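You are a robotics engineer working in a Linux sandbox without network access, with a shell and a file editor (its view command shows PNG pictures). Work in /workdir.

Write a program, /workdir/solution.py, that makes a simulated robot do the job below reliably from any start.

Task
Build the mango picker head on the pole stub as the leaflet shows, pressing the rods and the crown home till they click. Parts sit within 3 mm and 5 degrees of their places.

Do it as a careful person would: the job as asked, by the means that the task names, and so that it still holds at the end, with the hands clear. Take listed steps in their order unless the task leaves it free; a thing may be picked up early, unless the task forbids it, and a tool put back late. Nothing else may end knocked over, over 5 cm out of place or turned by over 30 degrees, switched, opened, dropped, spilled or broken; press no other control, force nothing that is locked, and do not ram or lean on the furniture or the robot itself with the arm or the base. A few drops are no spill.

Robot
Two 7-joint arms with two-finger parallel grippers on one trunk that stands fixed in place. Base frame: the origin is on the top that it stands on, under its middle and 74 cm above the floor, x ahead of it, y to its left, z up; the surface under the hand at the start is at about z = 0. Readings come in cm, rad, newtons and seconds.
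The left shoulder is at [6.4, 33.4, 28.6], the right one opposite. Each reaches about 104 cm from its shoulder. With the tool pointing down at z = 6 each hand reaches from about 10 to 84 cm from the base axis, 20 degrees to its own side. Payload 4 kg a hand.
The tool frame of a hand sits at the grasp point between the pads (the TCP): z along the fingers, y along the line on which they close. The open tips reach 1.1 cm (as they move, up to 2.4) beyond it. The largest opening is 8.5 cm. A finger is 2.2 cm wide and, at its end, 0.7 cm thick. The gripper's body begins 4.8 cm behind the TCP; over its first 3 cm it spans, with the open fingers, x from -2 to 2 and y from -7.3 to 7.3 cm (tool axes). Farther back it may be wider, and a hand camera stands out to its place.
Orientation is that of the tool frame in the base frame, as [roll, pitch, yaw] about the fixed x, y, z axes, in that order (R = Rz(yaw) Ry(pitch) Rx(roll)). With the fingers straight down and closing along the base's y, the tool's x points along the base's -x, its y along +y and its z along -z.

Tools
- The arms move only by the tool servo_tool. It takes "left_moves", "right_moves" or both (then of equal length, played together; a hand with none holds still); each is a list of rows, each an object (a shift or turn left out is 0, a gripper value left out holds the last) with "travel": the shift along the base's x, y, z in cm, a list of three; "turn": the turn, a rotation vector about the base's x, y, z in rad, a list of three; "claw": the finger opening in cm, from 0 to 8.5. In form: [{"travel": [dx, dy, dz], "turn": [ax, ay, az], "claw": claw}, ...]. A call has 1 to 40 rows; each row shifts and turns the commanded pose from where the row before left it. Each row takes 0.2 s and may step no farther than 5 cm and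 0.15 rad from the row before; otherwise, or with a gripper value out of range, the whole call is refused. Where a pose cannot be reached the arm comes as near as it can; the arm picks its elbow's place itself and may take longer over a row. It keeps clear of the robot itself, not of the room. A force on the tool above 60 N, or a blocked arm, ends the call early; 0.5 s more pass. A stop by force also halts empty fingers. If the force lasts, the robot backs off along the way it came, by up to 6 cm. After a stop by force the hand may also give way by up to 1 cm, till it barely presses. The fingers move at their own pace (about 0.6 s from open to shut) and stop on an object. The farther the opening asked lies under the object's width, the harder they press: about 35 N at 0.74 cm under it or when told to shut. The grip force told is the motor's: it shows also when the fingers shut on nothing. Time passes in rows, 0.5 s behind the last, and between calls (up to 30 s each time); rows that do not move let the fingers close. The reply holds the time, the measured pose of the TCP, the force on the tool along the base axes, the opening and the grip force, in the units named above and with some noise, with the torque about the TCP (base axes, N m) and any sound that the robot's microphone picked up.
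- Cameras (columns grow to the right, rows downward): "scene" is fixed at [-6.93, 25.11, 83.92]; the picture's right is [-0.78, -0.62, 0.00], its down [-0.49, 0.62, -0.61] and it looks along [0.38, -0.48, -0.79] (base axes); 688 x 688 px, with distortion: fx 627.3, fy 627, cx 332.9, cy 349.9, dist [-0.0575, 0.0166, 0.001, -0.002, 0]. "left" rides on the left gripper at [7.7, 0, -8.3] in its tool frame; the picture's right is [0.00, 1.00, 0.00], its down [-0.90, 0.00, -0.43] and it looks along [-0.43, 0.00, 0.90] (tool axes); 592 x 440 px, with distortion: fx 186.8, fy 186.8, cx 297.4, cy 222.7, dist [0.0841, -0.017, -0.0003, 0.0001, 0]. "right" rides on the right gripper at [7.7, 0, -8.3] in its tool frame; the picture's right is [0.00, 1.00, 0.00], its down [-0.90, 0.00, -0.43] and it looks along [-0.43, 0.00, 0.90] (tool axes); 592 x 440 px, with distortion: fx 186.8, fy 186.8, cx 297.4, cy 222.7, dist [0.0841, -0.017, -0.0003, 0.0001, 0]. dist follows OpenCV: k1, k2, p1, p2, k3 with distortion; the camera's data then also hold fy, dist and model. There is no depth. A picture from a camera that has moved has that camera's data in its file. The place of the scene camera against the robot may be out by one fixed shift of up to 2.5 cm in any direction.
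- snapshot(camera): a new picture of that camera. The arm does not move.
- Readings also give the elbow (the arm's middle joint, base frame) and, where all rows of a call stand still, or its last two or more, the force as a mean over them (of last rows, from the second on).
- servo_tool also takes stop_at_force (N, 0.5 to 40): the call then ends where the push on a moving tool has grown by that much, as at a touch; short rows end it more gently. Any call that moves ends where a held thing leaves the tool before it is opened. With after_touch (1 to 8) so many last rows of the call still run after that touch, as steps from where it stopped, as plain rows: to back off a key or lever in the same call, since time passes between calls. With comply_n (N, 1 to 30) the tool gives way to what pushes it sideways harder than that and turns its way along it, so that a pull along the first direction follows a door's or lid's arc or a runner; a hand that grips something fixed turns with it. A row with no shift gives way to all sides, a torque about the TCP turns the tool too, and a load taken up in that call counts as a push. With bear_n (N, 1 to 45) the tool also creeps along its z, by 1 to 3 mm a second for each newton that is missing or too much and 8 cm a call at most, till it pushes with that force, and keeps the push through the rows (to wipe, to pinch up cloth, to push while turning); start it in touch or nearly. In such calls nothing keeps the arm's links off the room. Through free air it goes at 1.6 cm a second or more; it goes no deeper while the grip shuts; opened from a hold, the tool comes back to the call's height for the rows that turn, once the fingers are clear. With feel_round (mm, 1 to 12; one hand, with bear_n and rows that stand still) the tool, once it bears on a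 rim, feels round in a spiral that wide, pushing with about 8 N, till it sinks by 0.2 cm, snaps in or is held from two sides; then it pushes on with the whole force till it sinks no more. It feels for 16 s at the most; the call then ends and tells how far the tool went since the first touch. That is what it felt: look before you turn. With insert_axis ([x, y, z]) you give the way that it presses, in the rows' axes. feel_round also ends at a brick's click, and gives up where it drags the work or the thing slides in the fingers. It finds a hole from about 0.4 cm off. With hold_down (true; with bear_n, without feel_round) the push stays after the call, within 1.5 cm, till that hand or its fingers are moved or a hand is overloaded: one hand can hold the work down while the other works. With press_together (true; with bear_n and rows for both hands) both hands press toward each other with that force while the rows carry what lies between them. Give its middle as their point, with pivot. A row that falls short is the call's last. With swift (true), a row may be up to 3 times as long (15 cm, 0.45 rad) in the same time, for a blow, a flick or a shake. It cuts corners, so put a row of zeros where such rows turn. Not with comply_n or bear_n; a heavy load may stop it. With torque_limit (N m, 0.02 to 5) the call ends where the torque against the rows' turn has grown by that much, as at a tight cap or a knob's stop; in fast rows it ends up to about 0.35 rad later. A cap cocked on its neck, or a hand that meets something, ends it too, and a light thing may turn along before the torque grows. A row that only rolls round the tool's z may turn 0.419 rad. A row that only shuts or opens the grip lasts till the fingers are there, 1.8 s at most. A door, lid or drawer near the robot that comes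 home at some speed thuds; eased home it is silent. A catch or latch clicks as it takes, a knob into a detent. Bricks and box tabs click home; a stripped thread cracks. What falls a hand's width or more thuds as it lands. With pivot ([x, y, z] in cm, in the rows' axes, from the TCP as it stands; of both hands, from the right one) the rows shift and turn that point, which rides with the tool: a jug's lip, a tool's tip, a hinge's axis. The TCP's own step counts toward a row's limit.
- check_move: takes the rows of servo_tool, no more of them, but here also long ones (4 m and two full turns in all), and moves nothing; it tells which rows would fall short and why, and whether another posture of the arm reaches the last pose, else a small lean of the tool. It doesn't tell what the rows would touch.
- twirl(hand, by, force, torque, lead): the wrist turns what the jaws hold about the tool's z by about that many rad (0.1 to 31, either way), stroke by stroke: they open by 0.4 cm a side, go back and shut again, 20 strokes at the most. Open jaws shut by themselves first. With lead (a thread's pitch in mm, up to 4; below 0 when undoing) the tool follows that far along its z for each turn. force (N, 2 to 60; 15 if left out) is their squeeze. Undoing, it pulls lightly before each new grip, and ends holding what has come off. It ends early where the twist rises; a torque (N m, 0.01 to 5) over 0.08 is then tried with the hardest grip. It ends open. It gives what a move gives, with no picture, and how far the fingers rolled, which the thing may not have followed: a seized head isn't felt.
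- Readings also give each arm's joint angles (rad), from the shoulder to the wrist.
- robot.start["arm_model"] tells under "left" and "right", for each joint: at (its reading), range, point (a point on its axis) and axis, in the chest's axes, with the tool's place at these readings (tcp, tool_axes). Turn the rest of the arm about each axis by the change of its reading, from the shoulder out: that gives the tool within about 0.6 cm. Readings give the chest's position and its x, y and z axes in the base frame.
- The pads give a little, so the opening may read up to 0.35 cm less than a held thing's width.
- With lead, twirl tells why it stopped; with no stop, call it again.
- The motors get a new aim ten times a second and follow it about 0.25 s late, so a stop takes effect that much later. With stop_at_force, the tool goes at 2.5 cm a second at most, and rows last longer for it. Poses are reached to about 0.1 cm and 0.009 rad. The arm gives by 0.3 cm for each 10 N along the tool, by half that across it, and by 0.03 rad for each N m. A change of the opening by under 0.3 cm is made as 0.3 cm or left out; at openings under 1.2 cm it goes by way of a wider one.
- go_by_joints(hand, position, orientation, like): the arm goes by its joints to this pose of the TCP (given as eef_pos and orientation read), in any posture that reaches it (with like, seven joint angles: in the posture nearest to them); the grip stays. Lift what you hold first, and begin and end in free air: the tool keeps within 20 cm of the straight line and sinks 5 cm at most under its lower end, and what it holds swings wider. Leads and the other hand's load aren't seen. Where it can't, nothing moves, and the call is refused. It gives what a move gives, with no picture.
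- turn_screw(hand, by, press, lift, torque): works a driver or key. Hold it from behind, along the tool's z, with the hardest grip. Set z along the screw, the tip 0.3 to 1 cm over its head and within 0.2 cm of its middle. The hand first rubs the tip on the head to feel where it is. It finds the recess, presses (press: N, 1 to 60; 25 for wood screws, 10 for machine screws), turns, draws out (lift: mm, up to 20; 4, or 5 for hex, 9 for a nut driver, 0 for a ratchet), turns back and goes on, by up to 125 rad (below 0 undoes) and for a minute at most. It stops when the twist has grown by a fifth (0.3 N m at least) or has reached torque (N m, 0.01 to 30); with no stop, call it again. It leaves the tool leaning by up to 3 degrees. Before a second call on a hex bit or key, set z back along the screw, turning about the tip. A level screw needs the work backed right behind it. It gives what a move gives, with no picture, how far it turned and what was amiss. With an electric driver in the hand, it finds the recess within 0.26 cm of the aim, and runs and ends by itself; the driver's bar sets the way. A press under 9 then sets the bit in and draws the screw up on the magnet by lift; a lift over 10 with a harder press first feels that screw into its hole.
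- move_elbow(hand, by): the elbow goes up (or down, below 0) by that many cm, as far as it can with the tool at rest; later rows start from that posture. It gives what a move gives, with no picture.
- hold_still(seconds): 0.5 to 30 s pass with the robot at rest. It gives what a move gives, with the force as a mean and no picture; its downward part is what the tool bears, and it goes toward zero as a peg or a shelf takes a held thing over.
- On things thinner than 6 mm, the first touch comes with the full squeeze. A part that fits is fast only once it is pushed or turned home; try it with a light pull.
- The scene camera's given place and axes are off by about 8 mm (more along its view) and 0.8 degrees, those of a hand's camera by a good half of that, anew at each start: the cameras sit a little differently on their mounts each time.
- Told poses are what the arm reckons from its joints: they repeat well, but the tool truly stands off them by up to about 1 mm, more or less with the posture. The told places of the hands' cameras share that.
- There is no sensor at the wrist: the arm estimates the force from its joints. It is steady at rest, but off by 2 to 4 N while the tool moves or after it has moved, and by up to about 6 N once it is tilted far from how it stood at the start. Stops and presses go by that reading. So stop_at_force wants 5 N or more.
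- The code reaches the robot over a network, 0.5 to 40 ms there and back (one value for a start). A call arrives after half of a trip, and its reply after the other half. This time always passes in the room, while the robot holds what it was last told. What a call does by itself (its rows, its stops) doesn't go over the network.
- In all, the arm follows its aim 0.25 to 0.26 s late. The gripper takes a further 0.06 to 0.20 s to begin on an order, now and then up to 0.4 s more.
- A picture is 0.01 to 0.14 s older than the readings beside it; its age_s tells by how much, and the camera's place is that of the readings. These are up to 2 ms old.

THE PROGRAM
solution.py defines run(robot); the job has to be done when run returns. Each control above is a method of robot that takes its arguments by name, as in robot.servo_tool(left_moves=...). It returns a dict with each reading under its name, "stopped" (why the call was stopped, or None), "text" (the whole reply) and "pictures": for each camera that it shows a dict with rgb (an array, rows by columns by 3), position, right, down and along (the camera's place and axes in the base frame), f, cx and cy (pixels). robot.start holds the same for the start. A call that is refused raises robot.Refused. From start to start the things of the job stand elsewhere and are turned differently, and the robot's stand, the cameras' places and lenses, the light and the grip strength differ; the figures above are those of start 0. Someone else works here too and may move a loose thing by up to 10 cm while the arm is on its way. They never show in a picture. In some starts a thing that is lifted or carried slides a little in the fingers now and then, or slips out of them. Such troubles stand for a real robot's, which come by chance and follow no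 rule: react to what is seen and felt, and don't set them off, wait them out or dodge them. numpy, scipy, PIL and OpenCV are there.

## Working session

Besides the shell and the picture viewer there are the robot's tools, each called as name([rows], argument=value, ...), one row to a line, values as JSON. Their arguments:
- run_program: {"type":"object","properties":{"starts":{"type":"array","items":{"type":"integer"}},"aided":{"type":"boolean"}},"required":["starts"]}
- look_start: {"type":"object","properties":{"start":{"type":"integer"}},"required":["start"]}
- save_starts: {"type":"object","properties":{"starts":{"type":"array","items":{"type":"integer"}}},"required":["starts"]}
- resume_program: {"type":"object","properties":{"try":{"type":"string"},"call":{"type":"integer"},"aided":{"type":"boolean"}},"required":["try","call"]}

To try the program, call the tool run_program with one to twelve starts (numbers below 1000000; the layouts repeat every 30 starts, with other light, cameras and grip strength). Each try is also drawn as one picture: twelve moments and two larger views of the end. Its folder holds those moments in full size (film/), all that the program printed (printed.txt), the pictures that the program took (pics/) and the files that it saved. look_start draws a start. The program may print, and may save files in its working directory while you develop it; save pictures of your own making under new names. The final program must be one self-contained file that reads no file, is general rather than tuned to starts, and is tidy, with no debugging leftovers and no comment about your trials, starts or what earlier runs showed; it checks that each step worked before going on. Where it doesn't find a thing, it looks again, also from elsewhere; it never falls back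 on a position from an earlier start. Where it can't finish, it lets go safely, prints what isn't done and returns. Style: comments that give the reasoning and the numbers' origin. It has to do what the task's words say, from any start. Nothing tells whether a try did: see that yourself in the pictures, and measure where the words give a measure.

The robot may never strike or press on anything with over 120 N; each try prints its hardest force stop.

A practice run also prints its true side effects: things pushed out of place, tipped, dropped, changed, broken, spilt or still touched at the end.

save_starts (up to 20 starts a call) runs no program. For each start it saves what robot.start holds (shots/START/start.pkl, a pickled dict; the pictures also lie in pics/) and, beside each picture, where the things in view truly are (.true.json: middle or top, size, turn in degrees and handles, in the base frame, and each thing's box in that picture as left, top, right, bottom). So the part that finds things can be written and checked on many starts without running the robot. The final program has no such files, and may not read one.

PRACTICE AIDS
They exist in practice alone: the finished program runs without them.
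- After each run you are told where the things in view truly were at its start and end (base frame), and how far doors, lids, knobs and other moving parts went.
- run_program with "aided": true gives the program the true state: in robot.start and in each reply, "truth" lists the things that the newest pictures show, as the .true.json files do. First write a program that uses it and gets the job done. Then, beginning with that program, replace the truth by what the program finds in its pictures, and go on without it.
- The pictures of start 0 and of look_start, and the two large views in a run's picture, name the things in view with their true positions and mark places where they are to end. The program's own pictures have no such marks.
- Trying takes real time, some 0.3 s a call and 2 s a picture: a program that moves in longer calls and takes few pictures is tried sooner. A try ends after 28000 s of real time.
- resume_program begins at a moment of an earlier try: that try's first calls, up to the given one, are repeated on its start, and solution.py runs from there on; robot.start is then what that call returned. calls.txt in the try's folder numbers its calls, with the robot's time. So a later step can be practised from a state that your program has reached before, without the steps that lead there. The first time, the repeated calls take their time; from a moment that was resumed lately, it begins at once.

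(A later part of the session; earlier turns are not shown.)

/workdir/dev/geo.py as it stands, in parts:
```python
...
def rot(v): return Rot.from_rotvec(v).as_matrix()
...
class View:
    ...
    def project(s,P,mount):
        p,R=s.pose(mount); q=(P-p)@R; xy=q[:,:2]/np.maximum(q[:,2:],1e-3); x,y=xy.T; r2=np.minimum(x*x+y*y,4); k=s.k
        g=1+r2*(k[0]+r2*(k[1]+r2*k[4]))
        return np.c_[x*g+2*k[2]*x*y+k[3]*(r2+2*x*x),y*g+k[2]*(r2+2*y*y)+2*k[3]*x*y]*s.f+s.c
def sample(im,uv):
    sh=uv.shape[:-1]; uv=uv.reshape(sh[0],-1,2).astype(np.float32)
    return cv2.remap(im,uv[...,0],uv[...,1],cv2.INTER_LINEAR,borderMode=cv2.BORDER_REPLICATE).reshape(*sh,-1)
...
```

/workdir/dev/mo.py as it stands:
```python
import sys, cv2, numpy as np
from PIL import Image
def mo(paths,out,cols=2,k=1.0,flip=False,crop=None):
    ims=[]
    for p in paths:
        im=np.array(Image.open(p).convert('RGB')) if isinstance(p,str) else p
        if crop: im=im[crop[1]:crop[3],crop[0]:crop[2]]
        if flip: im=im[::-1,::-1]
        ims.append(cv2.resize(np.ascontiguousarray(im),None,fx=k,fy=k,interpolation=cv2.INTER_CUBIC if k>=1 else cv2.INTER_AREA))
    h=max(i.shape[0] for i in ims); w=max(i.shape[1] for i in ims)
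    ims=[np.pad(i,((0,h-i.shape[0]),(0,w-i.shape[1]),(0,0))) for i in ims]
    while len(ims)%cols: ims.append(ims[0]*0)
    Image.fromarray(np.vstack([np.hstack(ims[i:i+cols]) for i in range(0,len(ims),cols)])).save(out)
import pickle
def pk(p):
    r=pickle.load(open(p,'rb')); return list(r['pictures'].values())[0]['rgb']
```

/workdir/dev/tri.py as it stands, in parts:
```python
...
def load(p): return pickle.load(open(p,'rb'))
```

run_program(starts=[24,9])

```text
start 24: the program ran to its end; ended at 25 s after 11 calls; force stops 0; side effects: none; picture: runs/010_start24/film.png
truly, at the start (base frame, cm): picker hub middle [47.0, 15.9, 3.0], turned 62.0 degrees; fruit cushion middle [65.9, 14.1, 1.6], turned 147.0 degrees; basket rod middle [53.0, -8.8, 6.3], turned 169.0 degrees; basket rod middle [48.1, -7.9, 6.3], turned 169.0 degrees; basket rod middle [43.2, -6.9, 6.3], turned 169.0 degrees; basket rod middle [52.0, -14.2, 6.3], turned 169.0 degrees; basket rod middle [47.1, -13.3, 6.3], turned 169.0 degrees; basket rod middle [42.2, -12.3, 6.3], turned 169.0 degrees; finger crown middle [82.6, -8.3, 3.5], turned 14.0 degrees; leaflet middle [55.8, -31.5, 13.3], turned 179.0 degrees; rod block middle [47.6, -10.6, 1.7], turned 169.0 degrees
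truly, at the end (base frame, cm): picker hub middle [47.0, 15.9, 3.0], turned 62.0 degrees; fruit cushion middle [65.9, 14.1, 1.6], turned 147.0 degrees; basket rod middle [53.0, -8.8, 6.3], turned 169.0 degrees; basket rod middle [48.1, -7.9, 6.3], turned 169.0 degrees; basket rod middle [43.2, -6.9, 6.3], turned 169.0 degrees; basket rod middle [52.0, -14.2, 6.3], turned 169.0 degrees; basket rod middle [47.1, -13.3, 6.3], turned 169.0 degrees; basket rod middle [42.2, -12.3, 6.3], turned 169.0 degrees; finger crown middle [82.6, -8.3, 3.5], turned 14.0 degrees; rod block middle [47.6, -10.6, 1.7], turned 169.0 degrees
left [54.99 33.04 75.05] [-0.   -0.05  0.    0.94  0.    1.2   0.  ] [ 0.02 -0.05  0.02  0.94  0.    1.2   0.  ] None 9.5
right [ 55.02 -32.99  74.98] [ 0.   -0.05  0.    0.94 -0.    1.2  -0.  ] [-0.03 -0.06 -0.02  0.95 -0.01  1.2   0.  ] None 17.7
left [35.98 21.98 40.03] [0.35 0.01 0.   1.55 0.   1.58 1.22] [ 0.2   0.01 -0.14  1.55  0.    1.58  1.22] None 22.0
left [35.94 -2.02 40.01] [0.86 0.36 0.   1.12 0.   1.67 0.71] [ 0.83  0.36 -0.05  1.11  0.02  1.67  0.69] None 24.4
REFUSED it found no way there; nothing moved

start 9: the program ran to its end; ended at 25 s after 11 calls; force stops 0; side effects: none; picture: runs/010_start9/film.png
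truly, at the start (base frame, cm): picker hub middle [34.2, 20.0, 3.0], turned -139.0 degrees; fruit cushion middle [20.9, 1.7, 1.6], turned -75.0 degrees; basket rod middle [29.2, -23.7, 6.3], turned -126.0 degrees; basket rod middle [26.3, -27.8, 6.3], turned -126.0 degrees; basket rod middle [23.4, -31.9, 6.3], turned -126.0 degrees; basket rod middle [33.7, -26.9, 6.3], turned -126.0 degrees; basket rod middle [30.7, -31.0, 6.3], turned -126.0 degrees; basket rod middle [27.8, -35.1, 6.3], turned -126.0 degrees; finger crown middle [48.3, -6.9, 3.5], turned -70.0 degrees; leaflet middle [66.8, 1.2, 13.3], turned -88.0 degrees; rod block middle [28.5, -29.4, 1.7], turned -126.0 degrees
truly, at the end (base frame, cm): picker hub middle [34.2, 20.0, 3.0], turned -139.0 degrees; fruit cushion middle [20.9, 1.7, 1.6], turned -75.0 degrees; basket rod middle [29.2, -23.7, 6.3], turned -126.0 degrees; basket rod middle [26.3, -27.8, 6.3], turned -126.0 degrees; basket rod middle [23.4, -31.9, 6.3], turned -126.0 degrees; basket rod middle [33.7, -26.9, 6.3], turned -126.0 degrees; basket rod middle [30.7, -31.0, 6.3], turned -126.0 degrees; basket rod middle [27.8, -35.1, 6.3], turned -126.0 degrees; finger crown middle [48.3, -6.9, 3.5], turned -70.0 degrees; leaflet middle [66.8, 1.2, 13.3], turned -88.0 degrees
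left [54.97 33.03 75.01] [-0.   -0.05  0.    0.94  0.    1.2   0.  ] [ 0.09 -0.06  0.09  0.95  0.01  1.2  -0.  ] None 10.1
right [ 55.01 -33.04  74.98] [ 0.   -0.05  0.    0.94 -0.    1.2  -0.  ] [ 0.16 -0.06  0.14  0.96  0.02  1.19 -0.  ] None 18.0
left [36.05 21.98 40.01] [0.35 0.01 0.   1.55 0.   1.58 1.22] [ 0.26  0.01 -0.09  1.55  0.    1.58  1.22] None 22.4
left [36.   -2.05 39.97] [0.86 0.36 0.   1.12 0.   1.67 0.71] [ 0.85  0.36 -0.03  1.12  0.02  1.66  0.7 ] None 24.8
REFUSED it found no way there; nothing moved
```

```bash
cd /workdir; python -c "
import sys,glob; sys.path.insert(0,'dev')
from mo import *
mo([pk(f'runs/010_start{s}/{n}.pkl')[:440] for s in (24,9) for n in 'sv0 sv1 scene'.split()],'dev/a.png',3,1)
"
```

```text
(no output)
```

View /workdir/dev/a.png

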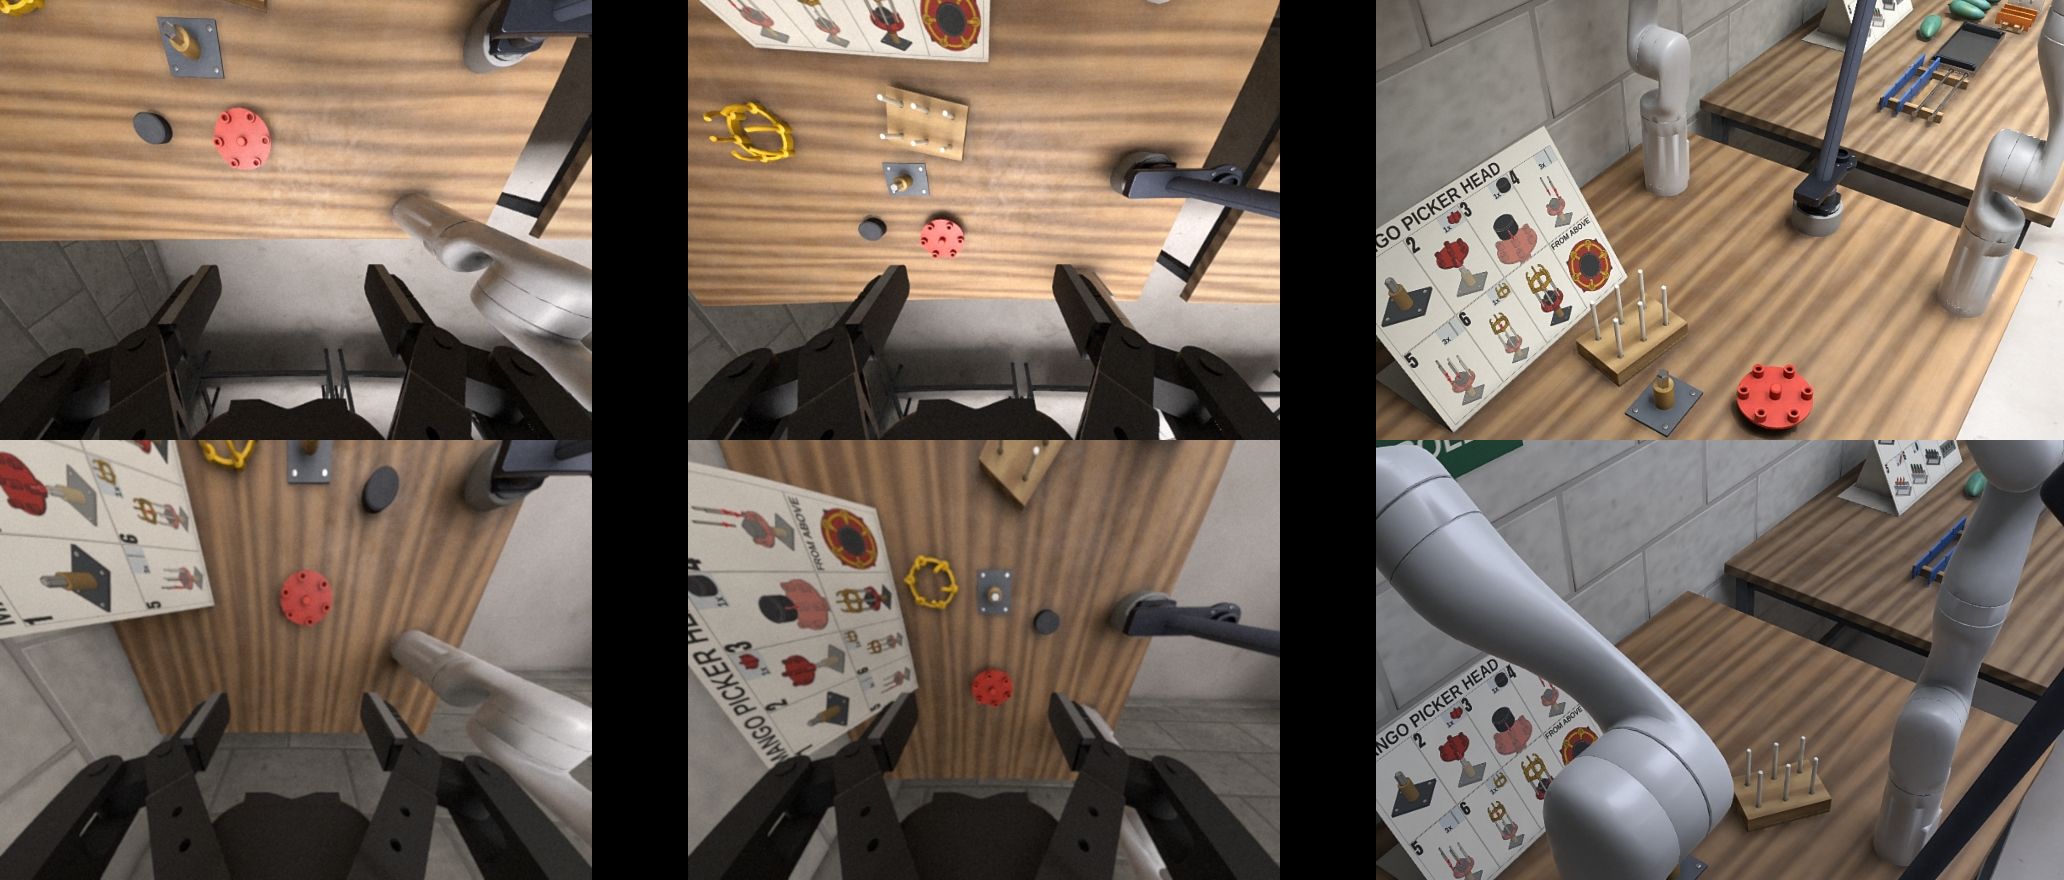

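```bash
cd /workdir; cat > dev/truth.py <<'E'
import pickle,json,numpy as np
def truth(s):
    s%=30; T={}
    for cam in ['scene','left','right']:
        for t in json.load(open(f'/workdir/shots/{s}/pics/000_{cam}.true.json'))['things']: T[(t['name'].split()[-1],tuple(t['centre']))]=t
    out={}
    for (n,c),t in T.items(): out.setdefault(n,[]).append((np.array(c),t['yaw']))
    return out
E
cat > dev/col.py <<'E'
import sys,pickle,json; sys.path.insert(0,'dev')
from geo import *
from truth import truth
from mo import mo
st={}; ims=[]
for s in range(30):
    d=pickle.load(open(f'shots/{s}/start.pkl','rb')); T=truth(s)
    for cam in ('left','right'):
        v=View(d['pictures'][cam]); l=np.log(cv2.GaussianBlur(v.rgb.astype(np.float32),(0,0),1)+8)
        F=np.dstack([l[...,1],l[...,0]-l[...,1],l[...,2]-l[...,1]])
        g=np.mgrid[10:55:1.,-45:45:1.].reshape(2,-1).T; uv=v.project(np.c_[g,0*g[:,0]],np.zeros(6)); ok=(uv>0).all(1)&(uv<[590,255]).all(1)
        f=sample(F,uv[ok][:,None])[:,0]; wood=np.median(f,0); st.setdefault('woodabs',[]).append(wood); F=F-wood
        st.setdefault('wood_p20',[]).append(np.percentile(f-wood,20,axis=0));st.setdefault('wood_p80',[]).append(np.percentile(f-wood,80,axis=0))
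        if s in(1,9,10,16,19,24) and cam=='right':
            ims+= [v.rgb[:280], np.dstack([np.clip(128-400*(F[...,1]+F[...,2]),0,255)]*3).astype(np.uint8)[:280], np.dstack([np.clip(60+300*(F[...,2]-F[...,1]),0,255)]*3).astype(np.uint8)[:280]]
        for n,pts in dict(hub=[(2.5,0,4),(-2.5,0,4),(0,2.5,4),(0,-2.5,4)],cushion=[(0,0,3.1),(1,0,3.1),(0,1,3.1)],block=[(2.5,0,3.4),(-2.5,0,3.4),(6.8,0,3.4),(-6.8,0,3.4)],leaflet=[(x,-9.2,.8) for x in range(-18,19,4)]).items():
            if n not in T: continue
            c,y=T[n][0]; P=np.array(pts)@rot(Z*np.radians(y)).T+[*c[:2],0]; uv=v.project(P,np.zeros(6)); ok=(uv>3).all(1)&(uv<[588,255]).all(1)
            if ok.sum()>=3: st.setdefault(n,[]).append(np.median(sample(F,uv[ok][:,None])[:,0],0))
for n,a in st.items():
    a=np.array(a); a=np.c_[a,a[:,1]+a[:,2]]; print(n,len(a)); print(np.round(np.percentile(a,[0,10,50,90,100],axis=0).T,2).tolist())
mo(ims[:15],'dev/a.png',3,0.9)
E
python dev/col.py
```

```text
woodabs 60
[[4.49, 4.59, 4.77, 4.96, 5.18], [0.1, 0.15, 0.23, 0.28, 0.3], [-0.37, -0.33, -0.28, -0.21, -0.14], [-0.13, -0.09, -0.05, -0.02, 0.0]]
wood_p20 60
[[-0.46, -0.28, -0.2, -0.15, -0.13], [-0.13, -0.03, -0.03, -0.02, -0.02], [-0.07, -0.04, -0.04, -0.03, -0.02], [-0.18, -0.08, -0.06, -0.05, -0.05]]
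wood_p80 60
[[0.11, 0.12, 0.14, 0.2, 0.23], [0.01, 0.02, 0.02, 0.03, 0.04], [0.03, 0.04, 0.04, 0.06, 0.13], [0.05, 0.06, 0.06, 0.08, 0.16]]
hub 23
[[-0.62, -0.54, -0.31, 0.2, 0.33], [-0.02, 0.14, 0.63, 0.84, 0.86], [0.06, 0.06, 0.11, 0.21, 0.22], [0.21, 0.34, 0.75, 0.9, 0.92]]
block 43
[[-0.01, 0.14, 0.25, 0.37, 0.47], [-0.12, -0.05, -0.03, -0.01, 0.0], [-0.09, -0.08, -0.06, -0.03, 0.04], [-0.15, -0.1, -0.08, -0.06, -0.04]]
leaflet 59
[[-0.25, 0.25, 0.38, 0.49, 0.57], [-0.19, -0.19, -0.17, -0.14, 0.01], [-0.04, 0.15, 0.18, 0.2, 0.21], [-0.02, -0.01, 0.01, 0.02, 0.03]]
cushion 46
[[-0.77, -0.49, -0.37, -0.33, -0.28], [-0.24, -0.23, -0.22, -0.21, -0.19], [0.23, 0.27, 0.28, 0.3, 0.3], [0.03, 0.05, 0.06, 0.07, 0.08]]
```

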